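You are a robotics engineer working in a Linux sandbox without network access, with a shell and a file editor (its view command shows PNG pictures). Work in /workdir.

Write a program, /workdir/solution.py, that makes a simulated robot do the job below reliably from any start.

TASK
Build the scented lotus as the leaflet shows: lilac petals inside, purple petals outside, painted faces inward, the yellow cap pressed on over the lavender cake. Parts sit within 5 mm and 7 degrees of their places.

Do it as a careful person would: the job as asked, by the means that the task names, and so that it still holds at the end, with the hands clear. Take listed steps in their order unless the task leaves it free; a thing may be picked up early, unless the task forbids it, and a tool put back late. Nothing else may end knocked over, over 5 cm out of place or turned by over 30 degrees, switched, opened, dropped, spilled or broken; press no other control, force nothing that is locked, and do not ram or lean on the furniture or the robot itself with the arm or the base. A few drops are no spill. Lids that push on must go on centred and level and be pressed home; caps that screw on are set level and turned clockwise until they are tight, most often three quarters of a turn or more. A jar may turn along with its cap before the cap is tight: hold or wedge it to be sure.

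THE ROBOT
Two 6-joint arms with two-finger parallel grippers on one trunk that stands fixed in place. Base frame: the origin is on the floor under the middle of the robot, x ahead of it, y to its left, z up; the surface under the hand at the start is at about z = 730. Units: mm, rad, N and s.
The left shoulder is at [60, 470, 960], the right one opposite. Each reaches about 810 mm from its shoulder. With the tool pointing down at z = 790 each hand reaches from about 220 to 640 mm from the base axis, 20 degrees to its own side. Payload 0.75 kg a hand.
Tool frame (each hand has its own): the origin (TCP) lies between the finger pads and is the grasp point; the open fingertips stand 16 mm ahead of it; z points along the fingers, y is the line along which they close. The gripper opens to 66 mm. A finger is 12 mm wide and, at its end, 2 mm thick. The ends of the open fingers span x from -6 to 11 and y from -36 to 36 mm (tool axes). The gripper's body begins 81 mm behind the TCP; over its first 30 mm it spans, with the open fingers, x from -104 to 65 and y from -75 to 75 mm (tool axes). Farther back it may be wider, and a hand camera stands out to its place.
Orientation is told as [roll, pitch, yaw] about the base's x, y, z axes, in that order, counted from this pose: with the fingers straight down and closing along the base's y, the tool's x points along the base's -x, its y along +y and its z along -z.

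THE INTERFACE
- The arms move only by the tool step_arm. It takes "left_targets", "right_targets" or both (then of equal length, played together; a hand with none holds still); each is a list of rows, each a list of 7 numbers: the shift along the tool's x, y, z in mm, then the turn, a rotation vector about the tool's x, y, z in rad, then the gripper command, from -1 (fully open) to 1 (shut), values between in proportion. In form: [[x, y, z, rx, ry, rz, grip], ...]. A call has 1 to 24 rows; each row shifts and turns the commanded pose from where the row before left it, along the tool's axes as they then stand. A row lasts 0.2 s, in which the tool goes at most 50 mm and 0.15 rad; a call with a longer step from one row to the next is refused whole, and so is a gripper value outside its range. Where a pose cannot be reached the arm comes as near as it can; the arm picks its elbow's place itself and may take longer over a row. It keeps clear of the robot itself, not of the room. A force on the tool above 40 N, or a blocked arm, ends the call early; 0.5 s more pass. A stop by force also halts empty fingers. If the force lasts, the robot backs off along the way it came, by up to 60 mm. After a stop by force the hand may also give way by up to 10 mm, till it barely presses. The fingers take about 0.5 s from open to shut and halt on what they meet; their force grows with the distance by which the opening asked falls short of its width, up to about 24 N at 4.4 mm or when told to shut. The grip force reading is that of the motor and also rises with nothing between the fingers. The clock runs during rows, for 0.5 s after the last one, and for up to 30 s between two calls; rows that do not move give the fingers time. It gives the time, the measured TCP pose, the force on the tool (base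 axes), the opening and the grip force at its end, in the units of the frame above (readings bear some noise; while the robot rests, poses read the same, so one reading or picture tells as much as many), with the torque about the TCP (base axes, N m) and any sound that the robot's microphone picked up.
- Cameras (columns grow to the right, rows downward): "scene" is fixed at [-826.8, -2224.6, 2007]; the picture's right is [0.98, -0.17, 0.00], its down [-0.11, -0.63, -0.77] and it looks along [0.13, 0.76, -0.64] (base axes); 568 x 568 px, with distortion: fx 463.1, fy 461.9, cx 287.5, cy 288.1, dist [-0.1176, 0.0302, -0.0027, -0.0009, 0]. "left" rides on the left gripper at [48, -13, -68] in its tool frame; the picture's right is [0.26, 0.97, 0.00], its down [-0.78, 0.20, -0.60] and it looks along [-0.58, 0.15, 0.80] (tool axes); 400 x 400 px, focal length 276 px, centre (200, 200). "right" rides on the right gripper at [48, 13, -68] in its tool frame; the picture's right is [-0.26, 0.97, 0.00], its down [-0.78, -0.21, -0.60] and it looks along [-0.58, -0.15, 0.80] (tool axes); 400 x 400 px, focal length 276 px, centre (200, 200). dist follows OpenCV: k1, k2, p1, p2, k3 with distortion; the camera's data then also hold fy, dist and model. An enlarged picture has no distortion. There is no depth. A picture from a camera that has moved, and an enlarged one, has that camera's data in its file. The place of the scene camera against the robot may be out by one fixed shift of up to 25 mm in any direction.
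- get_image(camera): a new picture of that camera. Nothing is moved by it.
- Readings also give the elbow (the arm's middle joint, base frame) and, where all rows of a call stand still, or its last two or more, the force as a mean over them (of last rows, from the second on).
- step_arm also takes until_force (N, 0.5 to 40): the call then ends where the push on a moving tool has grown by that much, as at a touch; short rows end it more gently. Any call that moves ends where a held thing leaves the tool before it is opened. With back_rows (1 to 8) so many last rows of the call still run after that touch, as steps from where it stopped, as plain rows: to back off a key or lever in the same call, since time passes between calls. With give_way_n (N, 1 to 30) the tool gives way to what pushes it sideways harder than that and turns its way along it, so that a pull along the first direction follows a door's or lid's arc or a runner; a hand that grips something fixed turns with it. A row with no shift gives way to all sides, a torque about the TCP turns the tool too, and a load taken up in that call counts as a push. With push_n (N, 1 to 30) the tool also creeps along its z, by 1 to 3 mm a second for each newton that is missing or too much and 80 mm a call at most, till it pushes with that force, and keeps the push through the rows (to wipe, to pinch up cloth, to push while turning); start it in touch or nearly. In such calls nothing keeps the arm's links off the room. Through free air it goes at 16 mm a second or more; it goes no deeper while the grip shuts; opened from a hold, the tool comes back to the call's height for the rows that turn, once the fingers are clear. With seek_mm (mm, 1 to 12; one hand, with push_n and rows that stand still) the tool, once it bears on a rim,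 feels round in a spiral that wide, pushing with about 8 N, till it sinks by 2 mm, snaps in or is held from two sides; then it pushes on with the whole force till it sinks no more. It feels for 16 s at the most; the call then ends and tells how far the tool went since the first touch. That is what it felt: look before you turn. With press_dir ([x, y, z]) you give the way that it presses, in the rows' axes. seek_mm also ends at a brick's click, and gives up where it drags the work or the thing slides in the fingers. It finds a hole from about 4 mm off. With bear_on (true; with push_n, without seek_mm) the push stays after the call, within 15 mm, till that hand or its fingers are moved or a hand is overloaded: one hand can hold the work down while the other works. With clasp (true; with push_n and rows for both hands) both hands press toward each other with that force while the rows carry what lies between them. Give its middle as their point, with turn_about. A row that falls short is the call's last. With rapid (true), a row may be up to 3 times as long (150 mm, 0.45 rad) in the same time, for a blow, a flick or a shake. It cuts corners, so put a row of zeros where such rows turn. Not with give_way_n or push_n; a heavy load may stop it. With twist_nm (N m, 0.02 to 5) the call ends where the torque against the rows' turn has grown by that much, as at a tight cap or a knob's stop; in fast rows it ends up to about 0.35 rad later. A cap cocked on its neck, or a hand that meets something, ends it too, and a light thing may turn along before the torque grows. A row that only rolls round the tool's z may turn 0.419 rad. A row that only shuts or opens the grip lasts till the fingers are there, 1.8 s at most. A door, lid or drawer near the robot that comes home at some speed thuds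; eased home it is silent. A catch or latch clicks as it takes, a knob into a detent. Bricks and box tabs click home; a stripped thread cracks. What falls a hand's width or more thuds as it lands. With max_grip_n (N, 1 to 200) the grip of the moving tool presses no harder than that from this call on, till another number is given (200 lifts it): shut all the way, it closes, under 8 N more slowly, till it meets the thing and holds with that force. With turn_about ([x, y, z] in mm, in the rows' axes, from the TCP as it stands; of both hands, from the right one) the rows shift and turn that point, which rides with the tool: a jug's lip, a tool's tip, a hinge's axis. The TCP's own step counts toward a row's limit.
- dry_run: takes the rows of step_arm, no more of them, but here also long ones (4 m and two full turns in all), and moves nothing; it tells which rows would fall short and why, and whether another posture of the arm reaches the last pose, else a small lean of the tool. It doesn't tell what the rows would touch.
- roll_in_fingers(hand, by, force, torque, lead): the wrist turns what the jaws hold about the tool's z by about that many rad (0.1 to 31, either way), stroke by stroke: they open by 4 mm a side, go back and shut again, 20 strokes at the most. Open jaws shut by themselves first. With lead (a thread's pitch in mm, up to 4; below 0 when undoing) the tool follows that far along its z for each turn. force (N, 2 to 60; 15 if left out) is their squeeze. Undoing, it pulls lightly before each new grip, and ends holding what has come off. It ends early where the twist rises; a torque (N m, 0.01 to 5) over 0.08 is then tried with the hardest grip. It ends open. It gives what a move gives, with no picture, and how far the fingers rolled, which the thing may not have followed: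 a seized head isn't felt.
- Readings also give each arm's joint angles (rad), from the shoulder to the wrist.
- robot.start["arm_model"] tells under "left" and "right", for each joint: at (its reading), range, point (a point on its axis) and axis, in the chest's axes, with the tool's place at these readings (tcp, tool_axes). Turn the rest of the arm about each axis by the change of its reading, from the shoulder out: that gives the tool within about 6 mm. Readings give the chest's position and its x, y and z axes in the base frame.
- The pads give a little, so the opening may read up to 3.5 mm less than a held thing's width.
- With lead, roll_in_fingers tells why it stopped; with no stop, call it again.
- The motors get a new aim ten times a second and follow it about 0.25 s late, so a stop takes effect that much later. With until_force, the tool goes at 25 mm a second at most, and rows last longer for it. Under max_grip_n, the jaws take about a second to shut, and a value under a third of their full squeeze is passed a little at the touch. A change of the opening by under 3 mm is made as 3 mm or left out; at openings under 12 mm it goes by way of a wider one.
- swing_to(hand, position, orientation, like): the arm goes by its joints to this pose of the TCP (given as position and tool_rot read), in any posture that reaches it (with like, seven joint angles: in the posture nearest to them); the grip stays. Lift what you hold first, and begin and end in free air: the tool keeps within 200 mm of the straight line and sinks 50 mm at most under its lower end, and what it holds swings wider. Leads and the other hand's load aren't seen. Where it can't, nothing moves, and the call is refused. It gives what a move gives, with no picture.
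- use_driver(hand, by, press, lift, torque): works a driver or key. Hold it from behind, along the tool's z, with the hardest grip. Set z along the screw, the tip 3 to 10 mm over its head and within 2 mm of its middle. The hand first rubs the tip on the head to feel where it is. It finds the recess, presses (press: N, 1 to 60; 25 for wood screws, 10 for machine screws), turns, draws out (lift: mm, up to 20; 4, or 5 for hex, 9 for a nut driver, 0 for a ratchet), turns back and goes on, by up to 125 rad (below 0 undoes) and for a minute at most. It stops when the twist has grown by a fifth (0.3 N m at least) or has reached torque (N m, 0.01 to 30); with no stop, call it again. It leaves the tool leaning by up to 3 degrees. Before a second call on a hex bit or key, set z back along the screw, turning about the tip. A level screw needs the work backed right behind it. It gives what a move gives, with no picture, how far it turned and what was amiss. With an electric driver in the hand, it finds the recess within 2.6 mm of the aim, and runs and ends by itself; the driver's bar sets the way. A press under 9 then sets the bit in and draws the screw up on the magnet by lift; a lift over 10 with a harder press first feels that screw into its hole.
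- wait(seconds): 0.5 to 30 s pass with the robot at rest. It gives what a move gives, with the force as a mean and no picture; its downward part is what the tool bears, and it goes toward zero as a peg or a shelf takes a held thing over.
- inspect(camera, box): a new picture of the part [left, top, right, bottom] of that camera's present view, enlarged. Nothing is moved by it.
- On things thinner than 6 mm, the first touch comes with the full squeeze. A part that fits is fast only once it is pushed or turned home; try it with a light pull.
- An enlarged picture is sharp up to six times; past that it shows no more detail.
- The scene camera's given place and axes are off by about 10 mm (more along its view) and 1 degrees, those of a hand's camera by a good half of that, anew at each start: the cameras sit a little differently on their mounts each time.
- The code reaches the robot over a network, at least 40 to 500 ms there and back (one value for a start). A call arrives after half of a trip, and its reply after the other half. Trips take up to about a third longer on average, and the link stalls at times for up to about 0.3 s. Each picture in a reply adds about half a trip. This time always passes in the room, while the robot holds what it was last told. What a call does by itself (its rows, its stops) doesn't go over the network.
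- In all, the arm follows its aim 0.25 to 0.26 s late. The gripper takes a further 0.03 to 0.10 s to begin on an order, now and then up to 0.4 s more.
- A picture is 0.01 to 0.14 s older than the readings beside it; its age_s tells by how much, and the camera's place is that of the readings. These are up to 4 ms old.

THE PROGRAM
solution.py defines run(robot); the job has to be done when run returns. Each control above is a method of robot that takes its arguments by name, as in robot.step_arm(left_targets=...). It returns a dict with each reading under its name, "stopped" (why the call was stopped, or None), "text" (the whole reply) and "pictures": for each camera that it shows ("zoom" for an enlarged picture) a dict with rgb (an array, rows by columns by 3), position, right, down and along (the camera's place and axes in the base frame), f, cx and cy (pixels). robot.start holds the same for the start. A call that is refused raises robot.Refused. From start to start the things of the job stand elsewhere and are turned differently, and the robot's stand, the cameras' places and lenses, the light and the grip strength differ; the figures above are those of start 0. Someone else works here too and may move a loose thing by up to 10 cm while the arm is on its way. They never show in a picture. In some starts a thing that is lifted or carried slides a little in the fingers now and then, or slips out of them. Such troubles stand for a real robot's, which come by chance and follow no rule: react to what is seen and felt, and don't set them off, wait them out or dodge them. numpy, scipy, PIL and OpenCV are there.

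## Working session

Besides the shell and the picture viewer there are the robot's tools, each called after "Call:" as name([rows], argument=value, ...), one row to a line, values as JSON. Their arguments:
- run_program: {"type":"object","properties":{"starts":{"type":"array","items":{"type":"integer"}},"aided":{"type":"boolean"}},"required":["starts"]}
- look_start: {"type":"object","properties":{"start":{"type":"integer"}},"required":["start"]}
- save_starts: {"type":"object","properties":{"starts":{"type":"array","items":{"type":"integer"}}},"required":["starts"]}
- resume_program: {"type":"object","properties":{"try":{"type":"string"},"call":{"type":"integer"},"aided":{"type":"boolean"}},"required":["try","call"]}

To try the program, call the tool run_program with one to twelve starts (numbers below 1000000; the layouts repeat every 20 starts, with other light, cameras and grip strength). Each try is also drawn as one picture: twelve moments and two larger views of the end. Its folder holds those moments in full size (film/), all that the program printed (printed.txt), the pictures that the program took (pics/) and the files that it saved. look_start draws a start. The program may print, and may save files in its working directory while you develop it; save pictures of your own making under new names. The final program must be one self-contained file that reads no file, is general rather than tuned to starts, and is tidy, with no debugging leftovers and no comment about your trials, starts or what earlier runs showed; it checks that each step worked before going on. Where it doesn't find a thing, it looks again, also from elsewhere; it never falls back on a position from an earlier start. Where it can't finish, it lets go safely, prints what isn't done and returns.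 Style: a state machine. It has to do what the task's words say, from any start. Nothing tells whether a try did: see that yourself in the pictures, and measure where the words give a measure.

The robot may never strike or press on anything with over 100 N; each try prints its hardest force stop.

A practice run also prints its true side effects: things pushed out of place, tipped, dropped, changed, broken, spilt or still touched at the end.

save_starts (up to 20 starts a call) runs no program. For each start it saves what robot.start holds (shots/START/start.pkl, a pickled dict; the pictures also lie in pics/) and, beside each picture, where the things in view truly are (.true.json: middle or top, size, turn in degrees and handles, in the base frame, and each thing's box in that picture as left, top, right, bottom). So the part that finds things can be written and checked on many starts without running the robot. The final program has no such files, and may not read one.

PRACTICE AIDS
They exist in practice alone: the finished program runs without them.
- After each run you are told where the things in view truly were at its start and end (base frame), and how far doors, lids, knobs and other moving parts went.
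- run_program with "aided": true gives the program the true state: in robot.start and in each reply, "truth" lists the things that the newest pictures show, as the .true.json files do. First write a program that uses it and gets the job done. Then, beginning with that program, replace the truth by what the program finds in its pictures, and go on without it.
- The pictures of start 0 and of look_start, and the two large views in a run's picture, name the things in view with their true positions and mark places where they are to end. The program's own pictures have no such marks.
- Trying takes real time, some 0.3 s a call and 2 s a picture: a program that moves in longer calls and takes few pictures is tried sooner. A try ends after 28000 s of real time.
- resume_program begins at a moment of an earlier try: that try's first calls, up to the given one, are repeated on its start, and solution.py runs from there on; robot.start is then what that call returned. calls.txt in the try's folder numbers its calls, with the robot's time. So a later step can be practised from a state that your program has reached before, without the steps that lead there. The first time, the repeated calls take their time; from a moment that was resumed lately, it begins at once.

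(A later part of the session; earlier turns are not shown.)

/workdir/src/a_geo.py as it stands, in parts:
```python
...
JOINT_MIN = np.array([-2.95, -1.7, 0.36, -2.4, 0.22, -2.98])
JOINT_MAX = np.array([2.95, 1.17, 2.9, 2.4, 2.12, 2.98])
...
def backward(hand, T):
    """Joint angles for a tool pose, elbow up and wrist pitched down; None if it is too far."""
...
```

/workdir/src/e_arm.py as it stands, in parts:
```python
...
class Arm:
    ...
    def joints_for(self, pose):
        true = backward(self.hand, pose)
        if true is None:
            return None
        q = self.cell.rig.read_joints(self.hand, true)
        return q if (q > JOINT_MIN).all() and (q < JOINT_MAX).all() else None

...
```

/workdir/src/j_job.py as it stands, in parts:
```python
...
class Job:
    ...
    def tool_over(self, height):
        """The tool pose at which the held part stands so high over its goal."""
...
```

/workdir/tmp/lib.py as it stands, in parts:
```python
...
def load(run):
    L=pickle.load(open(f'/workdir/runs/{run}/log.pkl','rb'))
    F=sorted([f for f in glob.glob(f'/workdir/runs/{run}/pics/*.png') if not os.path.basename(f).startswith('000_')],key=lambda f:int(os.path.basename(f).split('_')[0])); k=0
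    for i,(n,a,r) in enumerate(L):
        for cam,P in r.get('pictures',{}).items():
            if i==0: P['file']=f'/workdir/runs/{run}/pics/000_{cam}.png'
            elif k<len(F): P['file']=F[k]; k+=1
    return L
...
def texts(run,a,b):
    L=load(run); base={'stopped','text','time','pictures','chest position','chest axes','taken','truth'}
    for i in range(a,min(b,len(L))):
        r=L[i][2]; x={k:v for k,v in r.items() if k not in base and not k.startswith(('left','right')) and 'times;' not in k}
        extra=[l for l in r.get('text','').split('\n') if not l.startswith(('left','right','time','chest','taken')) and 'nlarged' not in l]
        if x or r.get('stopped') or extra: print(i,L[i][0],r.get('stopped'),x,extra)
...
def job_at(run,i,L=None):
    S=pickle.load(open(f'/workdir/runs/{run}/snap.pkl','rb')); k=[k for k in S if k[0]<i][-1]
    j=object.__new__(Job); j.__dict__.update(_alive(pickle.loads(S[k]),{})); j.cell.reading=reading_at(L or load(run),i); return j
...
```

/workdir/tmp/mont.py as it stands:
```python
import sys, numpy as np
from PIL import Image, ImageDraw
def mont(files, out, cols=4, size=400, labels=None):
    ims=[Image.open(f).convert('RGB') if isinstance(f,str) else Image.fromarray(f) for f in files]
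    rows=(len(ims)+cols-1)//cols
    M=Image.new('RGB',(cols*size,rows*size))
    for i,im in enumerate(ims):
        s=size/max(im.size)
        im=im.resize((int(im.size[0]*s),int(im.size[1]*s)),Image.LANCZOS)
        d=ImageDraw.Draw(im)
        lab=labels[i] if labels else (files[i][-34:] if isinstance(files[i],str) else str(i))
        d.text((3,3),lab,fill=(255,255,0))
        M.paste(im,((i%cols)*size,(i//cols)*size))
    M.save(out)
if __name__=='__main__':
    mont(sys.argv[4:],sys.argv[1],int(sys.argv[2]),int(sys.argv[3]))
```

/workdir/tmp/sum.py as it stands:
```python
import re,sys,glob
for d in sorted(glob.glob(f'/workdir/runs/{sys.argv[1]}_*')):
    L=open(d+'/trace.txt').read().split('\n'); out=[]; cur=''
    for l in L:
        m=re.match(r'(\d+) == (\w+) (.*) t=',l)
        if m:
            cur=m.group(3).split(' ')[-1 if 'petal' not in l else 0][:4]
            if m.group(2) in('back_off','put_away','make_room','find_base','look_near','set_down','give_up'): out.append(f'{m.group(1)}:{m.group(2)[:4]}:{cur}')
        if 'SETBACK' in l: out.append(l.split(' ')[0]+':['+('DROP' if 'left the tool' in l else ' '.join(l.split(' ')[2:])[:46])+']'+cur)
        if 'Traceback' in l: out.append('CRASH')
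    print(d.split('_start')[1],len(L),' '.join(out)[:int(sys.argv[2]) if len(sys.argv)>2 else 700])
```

Call:
run_program(starts=[122,123,126,130,134,131,132,133])

```text
start 122: the program ran to its end; ended at 1665 s after 707 calls; force stops 0; side effects: none; picture: runs/025_start122/film.png
truly, at the start (base frame, mm): scent cup middle [506.0, 282.0, 752.0], turned 91.0 degrees; lavender cake middle [584.0, 333.0, 754.0], turned -136.0 degrees; lilac petal middle [358.0, 305.0, 810.0], turned -90.0 degrees; lilac petal middle [418.0, 342.0, 810.0], turned -90.0 degrees; lilac petal middle [478.0, 379.0, 810.0], turned -90.0 degrees; lilac petal middle [538.0, 416.0, 810.0], turned -90.0 degrees; lilac petal middle [598.0, 453.0, 810.0], turned -90.0 degrees; purple petal middle [351.0, -145.0, 825.0], turned -90.0 degrees; purple petal middle [411.0, -182.0, 825.0], turned -90.0 degrees; purple petal middle [471.0, -219.0, 825.0], turned -90.0 degrees; purple petal middle [531.0, -256.0, 825.0], turned -90.0 degrees; purple petal middle [591.0, -293.0, 825.0], turned -90.0 degrees; flower heart cap middle [472.0, -75.0, 754.0], turned 153.0 degrees; grey craft board middle [480.0, 80.0, 744.0], turned -90.0 degrees; lotus base middle [515.0, 80.0, 764.0], turned -90.0 degrees
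truly, at the end (base frame, mm): scent cup middle [516.0, 78.0, 776.0], turned -59.0 degrees; lilac petal middle [472.0, 111.0, 833.0], turned 54.0 degrees; lilac petal middle [471.0, 47.0, 833.0], turned 126.0 degrees; lilac petal middle [532.0, 26.0, 833.0], turned -162.0 degrees; lilac petal middle [571.0, 78.0, 833.0], turned -90.0 degrees; lilac petal middle [534.0, 130.0, 833.0], turned -18.0 degrees; purple petal middle [402.0, 79.0, 835.0], turned 90.0 degrees; purple petal middle [481.0, 187.0, 835.0], turned 18.0 degrees; purple petal middle [608.0, 144.0, 835.0], turned -54.0 degrees; purple petal middle [607.0, 11.0, 835.0], turned -126.0 degrees; purple petal middle [480.0, -29.0, 835.0], turned 162.0 degrees; flower heart cap middle [516.0, 78.0, 798.0], turned -179.0 degrees
The lotus is built.
last: 706 == stop purple petal t=1657 built 13

start 123: the program ran to its end; ended at 1464 s after 646 calls; force stops 0; side effects: none; picture: runs/025_start123/film.png
truly, at the start (base frame, mm): scent cup middle [288.0, 85.0, 752.0], turned 139.0 degrees; lavender cake middle [363.0, 182.0, 754.0], turned 166.0 degrees; lilac petal middle [308.0, 255.0, 810.0], turned -90.0 degrees; lilac petal middle [368.0, 292.0, 810.0], turned -90.0 degrees; lilac petal middle [428.0, 329.0, 810.0], turned -90.0 degrees; lilac petal middle [488.0, 366.0, 810.0], turned -90.0 degrees; lilac petal middle [548.0, 403.0, 810.0], turned -90.0 degrees; purple petal middle [301.0, -195.0, 825.0], turned -90.0 degrees; purple petal middle [361.0, -232.0, 825.0], turned -90.0 degrees; purple petal middle [421.0, -269.0, 825.0], turned -90.0 degrees; purple petal middle [481.0, -306.0, 825.0], turned -90.0 degrees; purple petal middle [541.0, -343.0, 825.0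], turned -90.0 degrees; flower heart cap middle [575.0, -206.0, 754.0], turned -27.0 degrees; lotus base middle [465.0, 30.0, 764.0], turned -90.0 degrees; grey craft board middle [430.0, 30.0, 744.0], turned -90.0 degrees
truly, at the end (base frame, mm): scent cup middle [466.0, 27.0, 776.0], turned 159.0 degrees; lilac petal middle [421.0, 58.0, 833.0], turned 54.0 degrees; lilac petal middle [421.0, -6.0, 833.0], turned 126.0 degrees; lilac petal middle [482.0, -25.0, 833.0], turned -162.0 degrees; lilac petal middle [520.0, 27.0, 833.0], turned -90.0 degrees; lilac petal middle [482.0, 79.0, 833.0], turned -18.0 degrees; purple petal middle [352.0, 26.0, 835.0], turned 90.0 degrees; purple petal middle [430.0, 135.0, 835.0], turned 18.0 degrees; purple petal middle [557.0, 94.0, 835.0], turned -54.0 degrees; purple petal middle [558.0, -40.0, 835.0], turned -126.0 degrees; purple petal middle [431.0, -82.0, 835.0], turned 162.0 degrees; flower heart cap middle [466.0, 27.0, 798.0], turned -18.0 degrees
The lotus is built.
last: 644 == stop purple petal t=1454 built 13

start 126: the program ran to its end; ended at 1358 s after 738 calls; force stops 0; side effects: none; picture: runs/025_start126/film.png
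truly, at the start (base frame, mm): scent cup middle [518.0, 260.0, 752.0], turned -35.0 degrees; lavender cake middle [654.0, 215.0, 754.0], turned -48.0 degrees; lilac petal middle [408.0, 255.0, 810.0], turned -90.0 degrees; lilac petal middle [468.0, 292.0, 810.0], turned -90.0 degrees; lilac petal middle [528.0, 329.0, 810.0], turned -90.0 degrees; lilac petal middle [588.0, 366.0, 810.0], turned -90.0 degrees; lilac petal middle [648.0, 403.0, 810.0], turned -90.0 degrees; purple petal middle [401.0, -195.0, 825.0], turned -90.0 degrees; purple petal middle [461.0, -232.0, 825.0], turned -90.0 degrees; purple petal middle [521.0, -269.0, 825.0], turned -90.0 degrees; purple petal middle [581.0, -306.0, 825.0], turned -90.0 degrees; purple petal middle [641.0, -343.0, 825.0], turned -90.0 degrees; flower heart cap middle [562.0, 186.0, 754.0], turned -30.0 degrees; grey craft board middle [530.0, 30.0, 744.0], turned -90.0 degrees; lotus base middle [565.0, 30.0, 764.0], turned -90.0 degrees
truly, at the end (base frame, mm): scent cup middle [567.0, 27.0, 776.0], turned 159.0 degrees; lilac petal middle [523.0, 59.0, 833.0], turned 54.0 degrees; lilac petal middle [523.0, -5.0, 833.0], turned 126.0 degrees; lilac petal middle [584.0, -25.0, 833.0], turned -162.0 degrees; lilac petal middle [622.0, 26.0, 833.0], turned -90.0 degrees; lilac petal middle [585.0, 78.0, 833.0], turned -18.0 degrees; purple petal middle [454.0, 27.0, 835.0], turned 90.0 degrees; purple petal middle [533.0, 135.0, 835.0], turned 18.0 degrees; purple petal middle [662.0, 90.0, 836.0], turned -56.0 degrees; purple petal middle [659.0, -40.0, 835.0], turned -126.0 degrees; purple petal middle [532.0, -81.0, 835.0], turned 162.0 degrees; flower heart cap middle [567.0, 27.0, 798.0], turned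 12.0 degrees
Setback: the left arm cannot reach along its line None
The lotus is built.
last: 737 == stop purple petal t=1351 built 13

start 130: the program ran to its end; ended at 1528 s after 701 calls; force stops 0; side effects: none; picture: runs/025_start130/film.png
truly, at the start (base frame, mm): scent cup middle [351.0, 226.0, 752.0], turned -20.0 degrees; lavender cake middle [317.0, 29.0, 754.0], turned -36.0 degrees; lilac petal middle [308.0, 255.0, 810.0], turned -90.0 degrees; lilac petal middle [368.0, 292.0, 810.0], turned -90.0 degrees; lilac petal middle [428.0, 329.0, 810.0], turned -90.0 degrees; lilac petal middle [488.0, 366.0, 810.0], turned -90.0 degrees; lilac petal middle [548.0, 403.0, 810.0], turned -90.0 degrees; purple petal middle [301.0, -195.0, 825.0], turned -90.0 degrees; purple petal middle [361.0, -232.0, 825.0], turned -90.0 degrees; purple petal middle [421.0, -269.0, 825.0], turned -90.0 degrees; purple petal middle [481.0, -306.0, 825.0], turned -90.0 degrees; purple petal middle [541.0, -343.0, 825.0], turned -90.0 degrees; flower heart cap middle [563.0, -154.0, 754.0], turned -44.0 degrees; lotus base middle [465.0, 30.0, 764.0], turned -90.0 degrees; grey craft board middle [430.0, 30.0, 744.0], turned -90.0 degrees
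truly, at the end (base frame, mm): scent cup middle [467.0, 25.0, 776.0], turned -138.0 degrees; lilac petal middle [423.0, 57.0, 833.0], turned 54.0 degrees; lilac petal middle [422.0, -7.0, 833.0], turned 126.0 degrees; lilac petal middle [484.0, -27.0, 833.0], turned -162.0 degrees; lilac petal middle [522.0, 26.0, 833.0], turned -90.0 degrees; lilac petal middle [484.0, 77.0, 833.0], turned -18.0 degrees; purple petal middle [353.0, 25.0, 835.0], turned 90.0 degrees; purple petal middle [431.0, 133.0, 835.0], turned 18.0 degrees; purple petal middle [559.0, 92.0, 835.0], turned -54.0 degrees; purple petal middle [559.0, -42.0, 835.0], turned -126.0 degrees; purple petal middle [432.0, -83.0, 835.0], turned 162.0 degrees; flower heart cap middle [467.0, 25.0, 798.0], turned -14.0 degrees
The lotus is built.
last: 699 == stop purple petal t=1519 built 13

start 134: the program ran to its end; ended at 1510 s after 775 calls; force stops 0; side effects: none; picture: runs/025_start134/film.png
truly, at the start (base frame, mm): scent cup middle [525.0, 261.0, 752.0], turned 78.0 degrees; lavender cake middle [730.0, 375.0, 745.0], turned 96.0 degrees; lilac petal middle [408.0, 255.0, 810.0], turned -90.0 degrees; lilac petal middle [468.0, 292.0, 810.0], turned -90.0 degrees; lilac petal middle [528.0, 329.0, 810.0], turned -90.0 degrees; lilac petal middle [588.0, 366.0, 810.0], turned -90.0 degrees; lilac petal middle [648.0, 403.0, 810.0], turned -90.0 degrees; purple petal middle [401.0, -195.0, 825.0], turned -90.0 degrees; purple petal middle [461.0, -232.0, 825.0], turned -90.0 degrees; purple petal middle [521.0, -269.0, 825.0], turned -90.0 degrees; purple petal middle [581.0, -306.0, 825.0], turned -90.0 degrees; purple petal middle [641.0, -343.0, 825.0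], turned -90.0 degrees; flower heart cap middle [589.0, -140.0, 754.0], turned -51.0 degrees; grey craft board middle [530.0, 30.0, 744.0], turned -90.0 degrees; lotus base middle [565.0, 30.0, 764.0], turned -90.0 degrees
truly, at the end (base frame, mm): scent cup middle [566.0, 24.0, 776.0], turned -86.0 degrees; lilac petal middle [521.0, -8.0, 833.0], turned 126.0 degrees; lilac petal middle [582.0, -28.0, 833.0], turned -162.0 degrees; lilac petal middle [621.0, 24.0, 833.0], turned -90.0 degrees; lilac petal middle [583.0, 76.0, 833.0], turned -18.0 degrees; lilac petal middle [521.0, 56.0, 833.0], turned 54.0 degrees; purple petal middle [452.0, 24.0, 835.0], turned 90.0 degrees; purple petal middle [531.0, 132.0, 835.0], turned 18.0 degrees; purple petal middle [661.0, 87.0, 836.0], turned -56.0 degrees; purple petal middle [658.0, -43.0, 835.0], turned -126.0 degrees; purple petal middle [531.0, -84.0, 835.0], turned 162.0 degrees; flower heart cap middle [566.0, 24.0, 798.0], turned 0.0 degrees
The lotus is built.
last: 774 == stop purple petal t=1504 built 13

start 131: the program ran to its end; ended at 1985 s after 951 calls; force stops 0; side effects: none; picture: runs/025_start131/film.png
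truly, at the start (base frame, mm): scent cup middle [347.0, 142.0, 752.0], turned -92.0 degrees; lavender cake middle [419.0, 289.0, 754.0], turned -6.0 degrees; lilac petal middle [358.0, 305.0, 810.0], turned -90.0 degrees; lilac petal middle [418.0, 342.0, 810.0], turned -90.0 degrees; lilac petal middle [478.0, 379.0, 810.0], turned -90.0 degrees; lilac petal middle [538.0, 416.0, 810.0], turned -90.0 degrees; lilac petal middle [598.0, 453.0, 810.0], turned -90.0 degrees; purple petal middle [351.0, -145.0, 825.0], turned -90.0 degrees; purple petal middle [411.0, -182.0, 825.0], turned -90.0 degrees; purple petal middle [471.0, -219.0, 825.0], turned -90.0 degrees; purple petal middle [531.0, -256.0, 825.0], turned -90.0 degrees; purple petal middle [591.0, -293.0, 825.0], turned -90.0 degrees; teal painting shirt middle [572.0, -679.0, 762.0], its own corners (two of the hem, then the upper outer ends) [[651.0, -675.0, 731.0], [579.0, -683.0, 731.0], [523.0, -581.0, 731.0], [627.0, -756.0, 731.0]], the middle of its top edge [488.0, -657.0, 735.0], 20% lying open; grey craft board middle [480.0, 80.0, 744.0], turned -90.0 degrees; lotus base middle [515.0, 80.0, 764.0], turned -90.0 degrees
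truly, at the end (base frame, mm): scent cup middle [516.0, 78.0, 776.0], turned 136.0 degrees; lilac petal middle [472.0, 110.0, 833.0], turned 54.0 degrees; lilac petal middle [471.0, 46.0, 833.0], turned 126.0 degrees; lilac petal middle [532.0, 26.0, 833.0], turned -162.0 degrees; lilac petal middle [571.0, 78.0, 833.0], turned -90.0 degrees; lilac petal middle [533.0, 130.0, 833.0], turned -18.0 degrees; purple petal middle [402.0, 78.0, 835.0], turned 90.0 degrees; purple petal middle [481.0, 186.0, 835.0], turned 18.0 degrees; purple petal middle [610.0, 142.0, 836.0], turned -55.0 degrees; purple petal middle [608.0, 11.0, 835.0], turned -126.0 degrees; purple petal middle [481.0, -30.0, 835.0], turned 162.0 degrees; flower heart cap middle [516.0, 78.0, 798.0], turned -75.0 degrees
Setback: the left arm was stopped: stopped in row 4 (left hand): the held thing left the tool; the commanded pose is no None
The lotus is built.
last: 949 == stop purple petal t=1977 built 13

start 132: the program ran to its end; ended at 1287 s after 670 calls; force stops 0; side effects: none; picture: runs/025_start132/film.png
truly, at the start (base frame, mm): scent cup middle [485.0, 452.0, 749.0], turned 17.0 degrees; lavender cake middle [498.0, 228.0, 754.0], turned -152.0 degrees; lilac petal middle [308.0, 255.0, 810.0], turned -90.0 degrees; lilac petal middle [368.0, 292.0, 810.0], turned -90.0 degrees; lilac petal middle [428.0, 329.0, 810.0], turned -90.0 degrees; lilac petal middle [488.0, 366.0, 810.0], turned -90.0 degrees; lilac petal middle [548.0, 403.0, 810.0], turned -90.0 degrees; purple petal middle [301.0, -195.0, 825.0], turned -90.0 degrees; purple petal middle [361.0, -232.0, 825.0], turned -90.0 degrees; purple petal middle [421.0, -269.0, 825.0],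 turned -90.0 degrees; purple petal middle [481.0, -306.0, 825.0], turned -90.0 degrees; purple petal middle [541.0, -343.0, 825.0], turned -90.0 degrees; flower heart cap middle [449.0, -197.0, 754.0], turned 68.0 degrees; lotus base middle [465.0, 30.0, 764.0], turned -90.0 degrees; grey craft board middle [430.0, 30.0, 744.0], turned -90.0 degrees; scented lotus leaflet middle [765.0, 43.0, 863.0], turned -85.0 degrees
truly, at the end (base frame, mm): scent cup middle [469.0, 27.0, 776.0], turned -76.0 degrees; lilac petal middle [425.0, 60.0, 833.0], turned 54.0 degrees; lilac petal middle [424.0, -5.0, 833.0], turned 126.0 degrees; lilac petal middle [485.0, -25.0, 833.0], turned -162.0 degrees; lilac petal middle [523.0, 27.0, 833.0], turned -90.0 degrees; lilac petal middle [486.0, 79.0, 833.0], turned -18.0 degrees; purple petal middle [355.0, 28.0, 835.0], turned 90.0 degrees; purple petal middle [434.0, 135.0, 835.0], turned 18.0 degrees; purple petal middle [562.0, 92.0, 836.0], turned -55.0 degrees; purple petal middle [560.0, -40.0, 835.0], turned -126.0 degrees; purple petal middle [433.0, -81.0, 835.0], turned 162.0 degrees; flower heart cap middle [469.0, 27.0, 798.0], turned -71.0 degrees
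The lotus is built.
last: 668 == stop purple petal t=1281 built 13

start 133: the program ran to its end; ended at 1480 s after 714 calls; force stops 0; side effects: none; picture: runs/025_start133/film.png
truly, at the start (base frame, mm): scent cup middle [522.0, 252.0, 752.0], turned 53.0 degrees; lavender cake middle [304.0, -32.0, 754.0], turned -174.0 degrees; lilac petal middle [308.0, 255.0, 810.0], turned -90.0 degrees; lilac petal middle [368.0, 292.0, 810.0], turned -90.0 degrees; lilac petal middle [428.0, 329.0, 810.0], turned -90.0 degrees; lilac petal middle [488.0, 366.0, 810.0], turned -90.0 degrees; lilac petal middle [548.0, 403.0, 810.0], turned -90.0 degrees; purple petal middle [301.0, -195.0, 825.0], turned -90.0 degrees; purple petal middle [361.0, -232.0, 825.0], turned -90.0 degrees; purple petal middle [421.0, -269.0, 825.0], turned -90.0 degrees; purple petal middle [481.0, -306.0, 825.0], turned -90.0 degrees; purple petal middle [541.0, -343.0, 825.0], turned -90.0 degrees; flower heart cap middle [403.0, -139.0, 754.0], turned 105.0 degrees; lotus base middle [465.0, 30.0, 764.0], turned -90.0 degrees; grey craft board middle [430.0, 30.0, 744.0], turned -90.0 degrees
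truly, at the end (base frame, mm): scent cup middle [462.0, 28.0, 776.0], turned 77.0 degrees; lilac petal middle [417.0, 59.0, 833.0], turned 55.0 degrees; lilac petal middle [418.0, -5.0, 833.0], turned 127.0 degrees; lilac petal middle [479.0, -24.0, 833.0], turned -161.0 degrees; lilac petal middle [516.0, 28.0, 833.0], turned -89.0 degrees; lilac petal middle [478.0, 80.0, 833.0], turned -17.0 degrees; purple petal middle [348.0, 27.0, 835.0], turned 91.0 degrees; purple petal middle [425.0, 135.0, 835.0], turned 19.0 degrees; purple petal middle [553.0, 95.0, 835.0], turned -54.0 degrees; purple petal middle [554.0, -38.0, 835.0], turned -125.0 degrees; purple petal middle [428.0, -81.0, 835.0], turned 163.0 degrees; flower heart cap middle [462.0, 28.0, 798.0], turned 107.0 degrees
Setback: the yellow cap is not where it was None
The lotus is built.
last: 713 == stop purple petal t=1474 built 13
```

```bash
cd /workdir && python3 tmp/sum.py 025 1200; grep -n -B14 -A25 "SETBACK" runs/025_start131/trace.txt | cut -c1-200 | head -150
```

```text
122 584 585:back:purp 593:back:purp
123 557 
126 623 75:back:cup 76:[the left arm cannot reach along its line]cup 78:put_:cup 261:back:lila 372:back:lila 436:back:lila
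130 629 73:back:cup 83:back:cup 338:back:lila 491:back:purp 500:back:purp 509:back:purp
131 742 78:back:cup 85:back:cup 136:[DROP]cake 169:set_:cap 196:put_:cap 224:put_:cap 256:put_:cap 285:put_:cap 319:put_:cap 353:put_:cap 384:back:cap 634:back:lila
132 580 233:back:lila 389:back:lila 534:back:purp
133 623 133:[the yellow cap is not where it was]cap 135:look:cap 352:back:lila 451:back:purp 561:back:purp 570:back:purp 579:back:purp
134 664 71:back:cup 101:make:cake 121:back:lila 128:back:lila 171:set_:cake 315:back:lila 322:back:lila
81-123 grip 29.60 3.80
82-124 == carry lavender cake t=221
83-126 == align lavender cake t=229
84-128 base 0.76 880 [ 1.8 -3.   0.8 -0.3  0.2 -0. ]
85-128 held 0.79 182 [ 1.1 -0.4 -0.9  0.2  1.1  0.1]
86-128 held final 0.74 174 [-0.1  0.1  0.1 -0.1 -0.1 -0.1]
87-128 offset [-0.1  2.3 36.3] [ 0.7  0.1 -0.1]
88-128 == enter lavender cake t=229
89-129 lower 24.50 0.00 [-0.1  1.4 23. ] [ 4.1 12.8  1.8] 29.60 None
90-130 mouth [-0.3  0.2 23. ]
91-131 lower 12.00 0.00 [-0.2  1.2  9.1] [-1.1 -3.5  2. ] 29.60 None
92-131 == press lavender cake t=234
93-132 lower -0.50 0 [-1.1 -1.4  1.6] [ 4.4 11.7  3.2] 29.60 None
94-132 == release lavender cake t=236
95:136 SETBACK the left arm was stopped: stopped in row 4 (left hand): the held thing left the tool; the commanded pose is now the measured one
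96-136 == recover lavender cake t=241
97-139 == choose lavender cake t=246
98-139 == check lavender cake t=246
99-145 base 0.71 1127 [-1.7  2.8 -0.6 -0.   0.   0. ]
100-145 seated lavender cake 0.76 198 [-0.4  1.   3.2  0.5 -0.4 -0. ]
101-145 == choose lavender cake t=256
102-145 == examine yellow cap t=256
103-154 posture (0.81 0.90 229 [0. 0. 1.]) (0.81 0.90 230 [-0.  0.  1.]) (0.81 0.90 229 [-0.  0.  1.]) (0.81 0.90 229 [-0.  0.  1.]) (0.81 0.90 228 [-0.  0.  1.]) (0.72 0.89 201 [-0.1  0.8  0.6])
104-154 examined [ 581.9 -187.1  754.4] [0. 0. 1.] [ 581.7 -186.4  751.6]
105-154 == plan yellow cap t=274
106-154 grasp right [-0.3  0.  -0.9] 4.87 55.00 [ 553.7 -118.6  741.4]
107-154 == approach yellow cap t=274
108-160 loose 0.85 104 [ 0.   1.  -1.1 -0.   0.   0. ] [ 582.  -186.1  753.4]
109-160 == take yellow cap t=294
110-165 grip 45.20 18.10
111-166 == carry yellow cap t=306
112-167 == align yellow cap t=309
113-169 held 0.83 80 [ 1.1 -0.2 -0.1  0.1 -0.6  0.1]
114-169 held final 0.82 78 [-0.2 -0.1 -0.   0.2 -1.   0.1]
115-169 offset [ 0.3  2.8 22.5] [-1.2 -1.4 -0.1]
116-169 == set_down yellow cap t=309
117-170 lower -1.50 0.00 [ 0.4  0.7 -1.3] [0.5 0.6 4.1] 45.20 None
118-170 == release yellow cap t=312
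119-173 == choose yellow cap t=317
120-173 == examine yellow cap t=317
```

```bash
cd /workdir && awk '$1>=172 && $1<=400' runs/025_start131/trace.txt | grep -v "posture\|held final\|== choose\|== plan\|== exam" | cut -c1-170; awk '$1>=55 && $1<=100' runs/025_start126/trace.txt | grep -v "posture" | cut -c1-170; cat > tmp/v.py <<'E'
exec(open('tmp/lib.py').read())
texts('025_start131',130,140)
E
python3 tmp/v.py
```

```text
182 examined [ 554.7 -119.   754.1] [ 0. -0.  1.] [ 555.1 -120.5  752.3]
182 grasp right [-0.6  0.  -0.8] 3.66 66 [513.7  81.4 785.4]
182 == approach yellow cap t=332
186 loose 0.83 192 [-0.6  0.6 -0.6 -0.1 -0.5 -0. ] [ 554.  -118.3  753.5]
186 == take yellow cap t=342
190 grip 45.20 19.50
191 == carry yellow cap t=353
194 == align yellow cap t=367
196 base 0.76 612 [-0.2 -0.1 -2.2 -0.2  0.4 -0.1]
196 held 0.85 87 [ 0.  -0.2 -0.4  0.2  1.   0.1]
196 offset [-0.3  1.2 23.7] [-2.5  0.8  0.1]
196 == put_away yellow cap t=367
200 == release yellow cap t=385
211 examined [ 554.6 -118.3  753. ] [-0. -0.  1.] [ 555.  -119.8  751.6]
211 grasp right [-0.6  0.  -0.8] 3.87 66 [513.6  81.2 785.4]
211 == approach yellow cap t=404
215 loose 0.82 190 [ 0.2  0.9  1.4  0.  -0.5 -0. ] [ 554.7 -117.4  754.4]
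215 == take yellow cap t=414
218 grip 45.20 18.90
219 == carry yellow cap t=424
222 == align yellow cap t=438
224 base 0.75 635 [-0.4  0.6 -1.8 -0.1  0.4  0. ]
224 held 0.85 80 [ 1.4 -0.2  1.3  0.1  1.3  0.2]
224 offset [ 1.6  1.4 22.1] [-2.8  1.2 -0.1]
224 == put_away yellow cap t=438
228 == release yellow cap t=456
240 examined [ 558.2 -118.3  753.8] [-0.  0.  1.] [ 557.8 -118.5  751.4]
240 grasp right [-0.6  0.  -0.8] 3.72 66 [513.2  81.9 785.4]
240 == approach yellow cap t=478
245 loose 0.83 192 [ 0.4  0.4  0.5 -0.  -0.5 -0. ] [ 558.4 -117.9  754.4]
245 == take yellow cap t=492
250 grip 45.20 19.10
251 == carry yellow cap t=505
254 == align yellow cap t=519
256 base 0.77 591 [ 0.5 -0.4 -2.  -0.1  0.4 -0. ]
256 held 0.85 84 [ 0.6 -0.2  0.2  0.1  1.2  0.1]
256 offset [ 2.7  3.8 21.8] [-2.5  1.3 -0.2]
256 == put_away yellow cap t=519
260 == release yellow cap t=538
272 examined [ 560.7 -118.2  754.5] [-0.  0.  1.] [ 560.2 -118.1  752.5]
272 grasp right [-0.6  0.  -0.8] 3.60 66 [513.7  81.4 785.4]
272 == approach yellow cap t=560
277 loose 0.83 192 [ 0.4  0.3 -0.8 -0.  -0.5 -0. ] [ 560.9 -117.8  753.7]
277 == take yellow cap t=574
279 grip 45.20 19.40
280 == carry yellow cap t=583
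283 == align yellow cap t=597
285 base 0.77 620 [-0.6  0.  -2.5 -0.1  0.4  0. ]
285 held 0.85 84 [ 1.  -0.3 -0.1  0.1  1.1  0.1]
285 offset [-0.9  0.6 19.5] [-2.1  0.7 -0.1]
285 == put_away yellow cap t=597
289 == release yellow cap t=615
301 examined [ 564.  -119.7  754.8] [-0. -0.  1.] [ 564.4 -119.8  751. ]
301 grasp right [-0.6  0.  -0.8] 3.52 66 [513.2  81.5 785.4]
301 == approach yellow cap t=637
306 loose 0.83 188 [-0.1  1.4 -0.2 -0.  -0.5 -0. ] [ 563.8 -118.3  754.7]
306 == take yellow cap t=651
313 grip 45.20 18.80
314 == carry yellow cap t=667
317 == align yellow cap t=681
319 base 0.75 612 [-0.1  0.2 -2.  -0.2  0.4  0. ]
319 held 0.85 88 [ 0.3 -0.2  0.6  0.1  1.   0.1]
319 offset [-0.8  1.3 20.8] [-2.3  0.6 -0.3]
319 == put_away yellow cap t=681
323 == release yellow cap t=699
335 examined [ 566.2 -118.3  753.3] [-0.  0.  1.] [ 565.7 -118.4  751.8]
335 grasp right [-0.6  0.  -0.8] 3.83 66 [513.1  81.7 785.4]
335 == approach yellow cap t=721
341 loose 0.81 194 [ 0.3  1.4  0.8  0.2 -0.6  0. ] [ 566.4 -117.   754.1]
341 == take yellow cap t=737
347 grip 46.00 19.40
348 == carry yellow cap t=752
351 == align yellow cap t=766
353 base 0.77 608 [-0.1  0.5 -1.3 -0.1  0.3  0. ]
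353 held 0.85 85 [ 0.4 -0.2  0.2  0.1  1.1  0.1]
353 offset [-0.8  2.4 20.7] [-2.1  0.9  0. ]
353 == put_away yellow cap t=766
357 == release yellow cap t=784
369 examined [ 571.3 -114.   754. ] [-0. -0.  1.] [ 571.1 -114.   752.2]
369 grasp right [ 0.7  0.  -0.7] 3.98 66 [513.   82.2 785.4]
369 == approach yellow cap t=806
373 loose 0.82 252 [-0.6  0.5  0.2 -0.6 -1.1  0. ] [ 570.5 -113.4  754.2]
373 == take yellow cap t=815
376 grip 46.00 19.20
377 == carry yellow cap t=825
379 == align yellow cap t=832
381 base 0.77 390 [ 0.2 -0.3 -2.2 -0.   0.1 -0.2]
381 held 0.81 195 [ 0.6 -0.2  0.   0.1  0.8 -0.1]
381 offset [-0.5  0.4 20.7] [ 0.9 -0.1 -0.1]
381 == enter yellow cap t=832
382 lower 10.50 0.00 [-1.1 -0.4  6.2] [-3.9  2.   3.4] 46.00 None
383 mouth [ 0.2 -0.4 11.2]
384 lower 0 0.00 [ 2.  -0.4  4.9] [-6.3  3.5  4.2] 46.00 None
384 == back_off yellow cap t=837
386 == align yellow cap t=840
388 base 0.76 394 [ 1.  -0.7 -1.7 -0.   0.2 -0.1]
388 held 0.80 195 [ 0.  -0.   0.1  0.   0.2 -0. ]
388 offset [ 0.   0.2 21.2] [ 0.1  0.2 -0.1]
388 == enter yellow cap t=840
389 lower 10.50 0.00 [ 3.3 -2.5 15.1] [ 3.5 -1.7  2.3] 46.00 None
391 mouth [ 0.4 -0.6 11.6]
392 lower 0 0.00 [0.4 1.2 1. ] [-2.1  0.5  4.4] 46.00 None
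392 == press yellow cap t=847
393 lower -2 0 [ 1.2 -0.3  0.6] [-13.7   8.1   5.2] 46.00 None
394 lower -2 4 [ 1.5 -0.1  0.4] [ 7.5 -2.8 10.7] 46.00 None
395 lower -2 8 [ 0.5  0.2 -1.6] [10.5 -4.  13.6] 46.00 snap
395 == release yellow cap t=851
398 == check yellow cap t=856
55 examined [513.9 258.5 751.7] [ 0. -0.  1.] [511.7 253.1 778.6]
55 == plan scent cup t=96
55 grasp left [ 0.5  0.  -0.9] 3.62 60 [560.6  29.1 763.6]
55 == approach scent cup t=96
60 loose 0.82 700 [-0.7  0.1  0.3  0.6  0.4  0. ] [513.3 258.5 752. ]
60 == take scent cup t=107
64 grip 40.20 12.30
65 == carry scent cup t=118
67 == align scent cup t=128
69 base 0.76 527 [ 1.3  0.  -1.   0.  -0.1  0.1]
69 held 0.81 518 [ 1.8  0.2  3.4 -0.4  1.9  0.2]
69 held final 0.76 518 [-0.  -0.   0.1  0.  -0.3 -0. ]
69 offset [-1.8  1.9 23.7] [-1.7 -0.4  0.3]
69 == enter scent cup t=128
70 lower 15.10 0.00 [ 0.9 -0.9 17.5] [ -6.1 -15.   -2.6] 39.80 None
70 mouth [ 0.9 -0.9 17.5]
71 lower 2.60 0.00 [-1.1 -1.8  6.7] [3.  5.1 7.7] 39.80 None
71 == press scent cup t=132
72 lower -2 0 [-1.  -2.5  6.7] [ 3.   6.2 12. ] 39.80 None
73 lower -2 4 [-1.3 -0.9  4.4] [ 0.5  1.2 13.5] 40.00 None
75 base 0.76 550 [-0.5 -0.5 -1.9  0.1 -0.1 -0.1]
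75 held 0.78 501 [-2.   0.2 -0.1 -0.7 -6.2  0.3]
75 held again 0.78 521 [-2.6  0.3  0.4 -0.6 -7.1  0.4]
75 held final 0.74 500 [ 0.6 -0.  -0.4 -0.1  0.9  0.1]
75 pressed [-1.8 -2.4  6.3] [ 4.3  5.1 56.6]
75 == back_off scent cup t=134
76 SETBACK the left arm cannot reach along its line
76 == recover scent cup t=139
78 == choose scent cup t=142
78 == carry scent cup t=142
78 == put_away scent cup t=142
81 == release scent cup t=154
84 == choose scent cup t=158
84 == examine scent cup t=158
94 examined [513.3 258.2 750.4] [ 0. -0.  1.] [506.9 263.  772.6]
94 == plan scent cup t=176
94 grasp left [ 0.5  0.  -0.9] 3.70 60 [561.5  28.7 763.6]
94 == approach scent cup t=176
135 step_arm stopped in row 4 (left hand): the held thing left the tool; the commanded pose is now the measured one {'stopped in row 4 (left hand)': 'the held thing left the tool; the commanded pose is now the measured one'} ['stopped in row 4 (left hand): the held thing left the tool; the commanded pose is now the measured one']
```

```bash
cd /workdir && cat > tmp/v.py <<'E'
exec(open('tmp/lib.py').read())
L=load('025_start131')
for i in range(131,140):
    n,a,r=L[i]; T=a.get('left_targets')
    print(i,n,T and len(T),T and np.round(np.array(T)[:,:3].sum(0),1),T and T[0][6],r.get('left_grip_width'),r.get('left_grasp_force'),r.get('left_position'),r.get('time'))
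j=job_at('025_start131',197); a=j.grasp.arm
for h in (22,10,0): 
    T=j.tool_over(h); print(h,backward(a.hand,T),a.joints_for(T))
j=job_at('025_start126',76); a=j.grasp.arm
for h in (26,10,0): 
    T=j.tool_over(h); print(h,backward(a.hand,T),a.joints_for(T))
print(JOINT_MIN,JOINT_MAX)
E
python3 tmp/v.py
```

```text
131 step_arm 5 [-4.3  2.4 16.8] 1.0 29.6 3.9 [514.6, 84.6, 810.3] 234.4
132 step_arm 4 [-1.5 -4.4  6.9] 1.0 29.6 3.8 [516.2, 83.1, 802.2] 235.9
133 step_arm 3 [  3.4  -1.9 -12.7] 1.0 29.6 3.7 [516.4, 83.3, 801.7] 237.1
134 step_arm 3 [0. 0. 0.] -0.10909090909090913 37.4 3.0 [515.7, 83.8, 799.9] 238.4
135 step_arm 7 [ 16.   -4.6 -50.6] -0.10909090909090913 36.7 0.1 [516.0, 83.8, 819.0] 240.4
136 swing_to None None None 36.7 0.0 [516.0, 84.0, 819.0] 241.3
137 swing_to None None None 36.7 0.0 [516.0, 84.0, 819.0] 242.2
138 step_arm 3 [0. 0. 0.] -0.4757575757575758 48.8 0.0 [516.1, 84.0, 819.1] 243.5
139 step_arm 11 [ -0.6  -5.7 -85.7] -0.4757575757575758 48.8 0.1 [525.6, 108.5, 884.5] 246.4
22 [0.84 1.16 0.51 0.16 0.91 2.83] [0.84 1.16 0.51 0.14 0.92 2.84]
10 [0.84 1.18 0.53 0.16 0.89 2.83] None
0 [0.84 1.19 0.53 0.16 0.87 2.82] None
26 [ 0.66  1.19  0.41  0.22  1.21 -0.57] None
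10 [ 0.66  1.2   0.44  0.23  1.17 -0.58] None
0 [ 0.66  1.22  0.45  0.23  1.15 -0.59] None
[-2.95 -1.7   0.36 -2.4   0.22 -2.98] [2.95 1.17 2.9  2.4  2.12 2.98]
```

```bash
cd /workdir && f(){ awk -v a=$2 -v b=$3 '$1>=a && $1<=b' runs/025_start$1/trace.txt | grep -v "posture\|== \|held again" | cut -c1-130; echo; }; f 130 480 525; f 133 552 595; f 122 575 606
```

```text
480 lookout True [0.  0.5 0.8] -0.89
482 base 0.74 401 [-1.7 -0.3 -1.9  0.2  0.2  0.3]
483 base 0.75 236 [ 3.6 -0.4  1.3  0.2 -0.  -0.7]
483 held 0.75 154 [ 0.8 -0.  -1.6  0.  -0.1 -0. ]
483 held final 0.70 356 [-0.1 -0.  -0.1 -0.   0.   0.5]
483 offset [-4.6  6.2 38.8] [-0.1  0.4  0.9]
486 base 0.78 352 [ 0.2  0.2 -1.6  0.2  0.4 -0.1]
487 base 0.72 229 [ 3.7 -0.5  0.1  0.2 -0.  -0.5]
487 held 0.81 133 [ 0.1  0.  -0.4 -0.   0.  -0. ]
487 held final 0.72 335 [-0.  -0.  -0.1  0.   0.   0.2]
487 offset [ 1.1 -2.5 35.2] [-0.1 -0.2 -0.1]
488 lower 24.50 0.00 [-2.1  0.7 25.3] [ 4.7 -4.1  4.1] 2.80 None
490 mouth [-2.1  1.2 26.2]
491 lower 12.00 0.00 [-9.   4.3 20.9] [ 6.5 -4.7 19. ] 3.10 None
495 base 0.76 347 [-0.2  0.5 -1.4  0.2  0.4  0.1]
496 base 0.75 217 [ 4.1 -1.2  1.1  0.2 -0.1 -0.6]
496 held 0.78 148 [-1.3 -0.   0.2 -0.  -1.  -0. ]
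496 held final 0.72 346 [-0.   0.4  0.1 -0.2  0.   0.2]
496 offset [ 0.6  0.3 36.8] [ 0.4 -0.6 -0.4]
497 lower 24.50 0.00 [ 2.6  0.  23.3] [ 1.2 -1.7  3.5] 2.80 None
499 mouth [-2.1  0.5 25.9]
500 lower 12.00 0.00 [-6.4  1.3 20.3] [ 4.6 -5.5 18.4] 3.10 None
504 base 0.76 340 [ 0.8 -0.5 -1.4  0.2  0.3 -0. ]
505 base 0.73 225 [ 3.5 -1.3  1.7  0.1 -0.  -0.6]
505 held 0.79 142 [-1.   0.   0.1 -0.  -0.5 -0. ]
505 held final 0.71 338 [-0.  -0.  -0.1 -0.1  0.  -0. ]
505 offset [-0.9 -0.7 37.1] [-0.1 -0.3 -0.2]
506 lower 24.50 0.00 [-1.3  0.9 25. ] [ 3.8 -3.6  3.3] 2.80 None
508 mouth [-0.9  0.3 25.6]
509 lower 12.00 0.00 [-8.   3.  20.4] [ 6.8 -6.5 19.5] 3.10 None
513 base 0.74 354 [-0.9  0.4 -1.6  0.2  0.4  0.1]
514 base 0.74 207 [ 4.  -1.9  0.8  0.1 -0.  -0.7]
514 held 0.78 146 [-1.8  0.  -0.5 -0.  -1.  -0. ]
514 held final 0.71 337 [ 0.2  0.   0.  -0.1  0.2  0.1]
514 offset [ 0.2 -0.1 37.5] [-0.2 -0.5 -0.7]
515 lower 24.50 0.00 [-0.5  1.1 23.6] [ 4.3 -3.7  3.8] 2.80 None
516 mouth [ 0.3 -0.7 25. ]
517 lower 12.00 0.00 [-0.2 -0.1 12.4] [ 4.2 -3.7  4. ] 2.80 None
518 lower -2 0 [-1.6  0.2  1.2] [ 6.6 -6.6 12.2] 3.10 None
519 lower -2 4 [-2.2  0.6  1.1] [-1.7  1.5 15. ] 3.10 None
520 lower -2 8 [-1.5  0.7  0.8] [-0.7  0.2 17.3] 3.10 None
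522 base 0.73 357 [ 0.3  0.7 -1.9  0.3  0.3 -0. ]
523 base 0.69 182 [ 4.4 -2.1  2.2  0.1 -0.1 -0.8]
523 held 0.84 63 [-0.5 -0.   1.   0.  -0.6 -0. ]
523 held final 0.71 136 [ 0.4  1.3 -0.  -0.8  0.3  0.3]
523 pressed [0.2 0.5 0.6] [-0.9  0.2 57. ]

554 lookout True [-0.   0.5  0.8] -0.88
556 base 0.78 529 [ 2.3 -0.8  0.4  0.   0.  -0.1]
557 base 0.65 179 [-1.3  1.8  2.2  0.1 -0.   0.2]
557 held 0.71 142 [-0.3  0.  -1.6 -0.  -0.2  0. ]
557 held final 0.68 365 [ 0.   0.2  0.1 -0.   0.   0.7]
557 offset [ 1.5 -0.1 37.2] [ 0.  -0.6  0.8]
558 lower 24.50 0.00 [-3.3  0.9 25.5] [ 4.8 -4.5  3.7] 3.00 None
560 mouth [-1.5  0.7 24.8]
561 lower 12.00 0.00 [-6.   3.3 19.9] [ 5.7 -4.6 15.8] 3.00 None
565 base 0.76 568 [-1.6  0.8 -0.4  0.   0.1  0.2]
566 base 0.64 165 [-0.  -0.6  1.9  0.1  0.1 -0. ]
566 held 0.72 140 [-1.   0.  -0.1 -0.  -0.6 -0. ]
566 held final 0.68 364 [ 0.1  0.4  0.1 -0.3  0.   0.1]
566 offset [ 0.2 -0.4 37.5] [ 0.3 -0.2 -0.6]
567 lower 24.50 0.00 [-1.3  0.9 25.1] [ 4.9 -4.9  5.1] 3.00 None
569 mouth [ 0.1 -0.2 23.7]
570 lower 12.00 0.00 [-7.7  1.8 20.9] [ 7.3 -6.  19. ] 3.00 None
574 base 0.77 514 [ 1.2  1.2  0.7  0.1 -0.  -0. ]
575 base 0.62 163 [-0.9 -0.8  2.2  0.1  0.1 -0.1]
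575 held 0.73 142 [-1.1  0.   0.5  0.  -0.7  0. ]
575 held final 0.69 362 [-0.1  0.  -0.  -0.  -0.1  0.1]
575 offset [ 0.7 -1.8 38.4] [-0.1 -0.6 -0.6]
576 lower 24.50 0.00 [-0.2 -1.7 25.3] [ 5.  -3.8  4.2] 3.00 None
578 mouth [ 1.2 -0.9 24. ]
579 lower 12.00 0.00 [-9.1  4.3 20.9] [ 7.6 -6.  21.3] 3.40 None
583 base 0.75 557 [-0.7 -1.8 -0.9  0.   0.1 -0. ]
584 base 0.61 165 [ 0.   1.6  2.2  0.2 -0.1  0. ]
584 held 0.74 136 [-2.1  0.  -0.1 -0.  -1.4 -0. ]
584 held final 0.71 355 [-0.1 -0.  -0.1  0.  -0.  -0.1]
584 offset [-3.2 -2.  37.9] [-0.6 -0.9 -0.9]
585 lower 24.50 0.00 [ 3.9 -1.5 23. ] [ 1.8 -3.1  3.4] 3.00 None
587 mouth [ 0.1 -0.5 24.4]
588 lower 12.00 0.00 [-1.9  0.6 13.4] [ 3.6 -1.5  4.9] 3.00 None
589 lower -2 0 [-3.4  1.9  1. ] [ 9.5 -8.5 14.3] 3.00 None
590 lower -2 4 [-2.   1.7  0.7] [-3.1  1.7 16.4] 3.00 None
591 lower -2 8 [-2.4  2.7  1.2] [-3.9  2.6 19.4] 3.00 None
593 base 0.75 458 [ 1.3  0.  -0.5  0.1  0.1 -0.1]
594 base 0.61 142 [-0.9  2.3  2.4  0.  -0.2  0.2]
594 held 0.79 66 [-1.7  0.   0.  -0.  -1.   0. ]
594 held final 0.71 153 [ 0.7  2.1  0.2 -1.2  0.5  0.6]
594 pressed [0.2 0.6 1. ] [-0.9  0.3 57. ]

580 lookout True [0.3 0.5 0.8] -0.90
582 base 0.75 613 [-1.8 -1.3 -1.4 -0.   0.2  0.1]
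583 base 0.64 371 [ 2.   0.9  1.1  0.1  0.  -0.3]
583 held 0.73 143 [-2.5 -0.   1.   0.  -0.9 -0. ]
583 held final 0.64 385 [-0.2  0.2 -0.3  0.1 -0.   0.9]
583 offset [ 3.5 -4.7 30.6] [-0.  -1.7  0.5]
584 lower 24.50 0.00 [-0.2  0.8 26.3] [ 7.4 -3.8  4.1] 2.80 None
584 mouth [-0.2  0.8 26.3]
585 lower 12.00 0.00 [-3.   1.3 16.2] [ 8.3 -8.  14.2] 2.80 None
589 base 0.75 556 [ 0.4  0.  -1.5 -0.   0.1  0.1]
590 base 0.65 368 [ 3.2  0.2  2.5  0.1 -0.2 -0.2]
590 held 0.72 136 [-0.6  0.  -0.3 -0.  -0.3 -0. ]
590 held final 0.70 382 [-0.2  0.3 -0.3 -0.1  0.   0. ]
590 offset [-0.6  1.3 38.7] [ 0.   0.  -0.3]
591 lower 24.50 0.00 [-1.5  1.6 25.1] [ 5.4 -4.6  5.1] 2.80 None
592 mouth [-1.2  0.3 24.5]
593 lower 12.00 0.00 [-7.6  2.6 21.3] [ 8.4 -7.2 17.3] 3.20 None
597 base 0.75 580 [-0.2 -0.2 -2.4 -0.1  0.2  0. ]
598 base 0.67 356 [ 3.   0.5  1.9  0.1 -0.  -0.3]
598 held 0.74 146 [-0.8  0.   0.4  0.  -0.7  0. ]
598 held final 0.68 391 [-0.2  0.1 -0.5 -0.  -0.   0.2]
598 offset [ 0.4 -0.6 37.3] [-0.1 -0.4 -0.4]
599 lower 24.50 0.00 [-0.  -0.1 24.6] [ 6.  -4.8  4.2] 2.80 None
599 mouth [-0.  -0.1 24.6]
600 lower 12.00 0.00 [ 0.5 -0.7 10.7] [ 6.3 -3.8  4.9] 2.80 None
601 lower -2 0 [-3.6  1.7  2.4] [ 9.1 -7.9 14.3] 2.80 None
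602 lower -2 4 [-3.   0.6  1.4] [ 8.  -5.9 14. ] 2.80 None
603 lower -2 8 [-2.5  1.   1. ] [ 7.9 -6.9 19.6] 2.80 None
605 base 0.75 534 [-0.3  0.9 -2.5 -0.1  0.2  0. ]
606 base 0.67 330 [ 4.  -0.1  3.1  0.1 -0.1 -0.2]
606 held 0.83 60 [-0.5  0.   0.2 -0.  -0.2 -0. ]
606 held final 0.73 174 [-0.8  2.  -0.1 -1.3 -0.5  0.1]
606 pressed [0.2 0.3 1.6] [-1.2  0.5 57. ]
```

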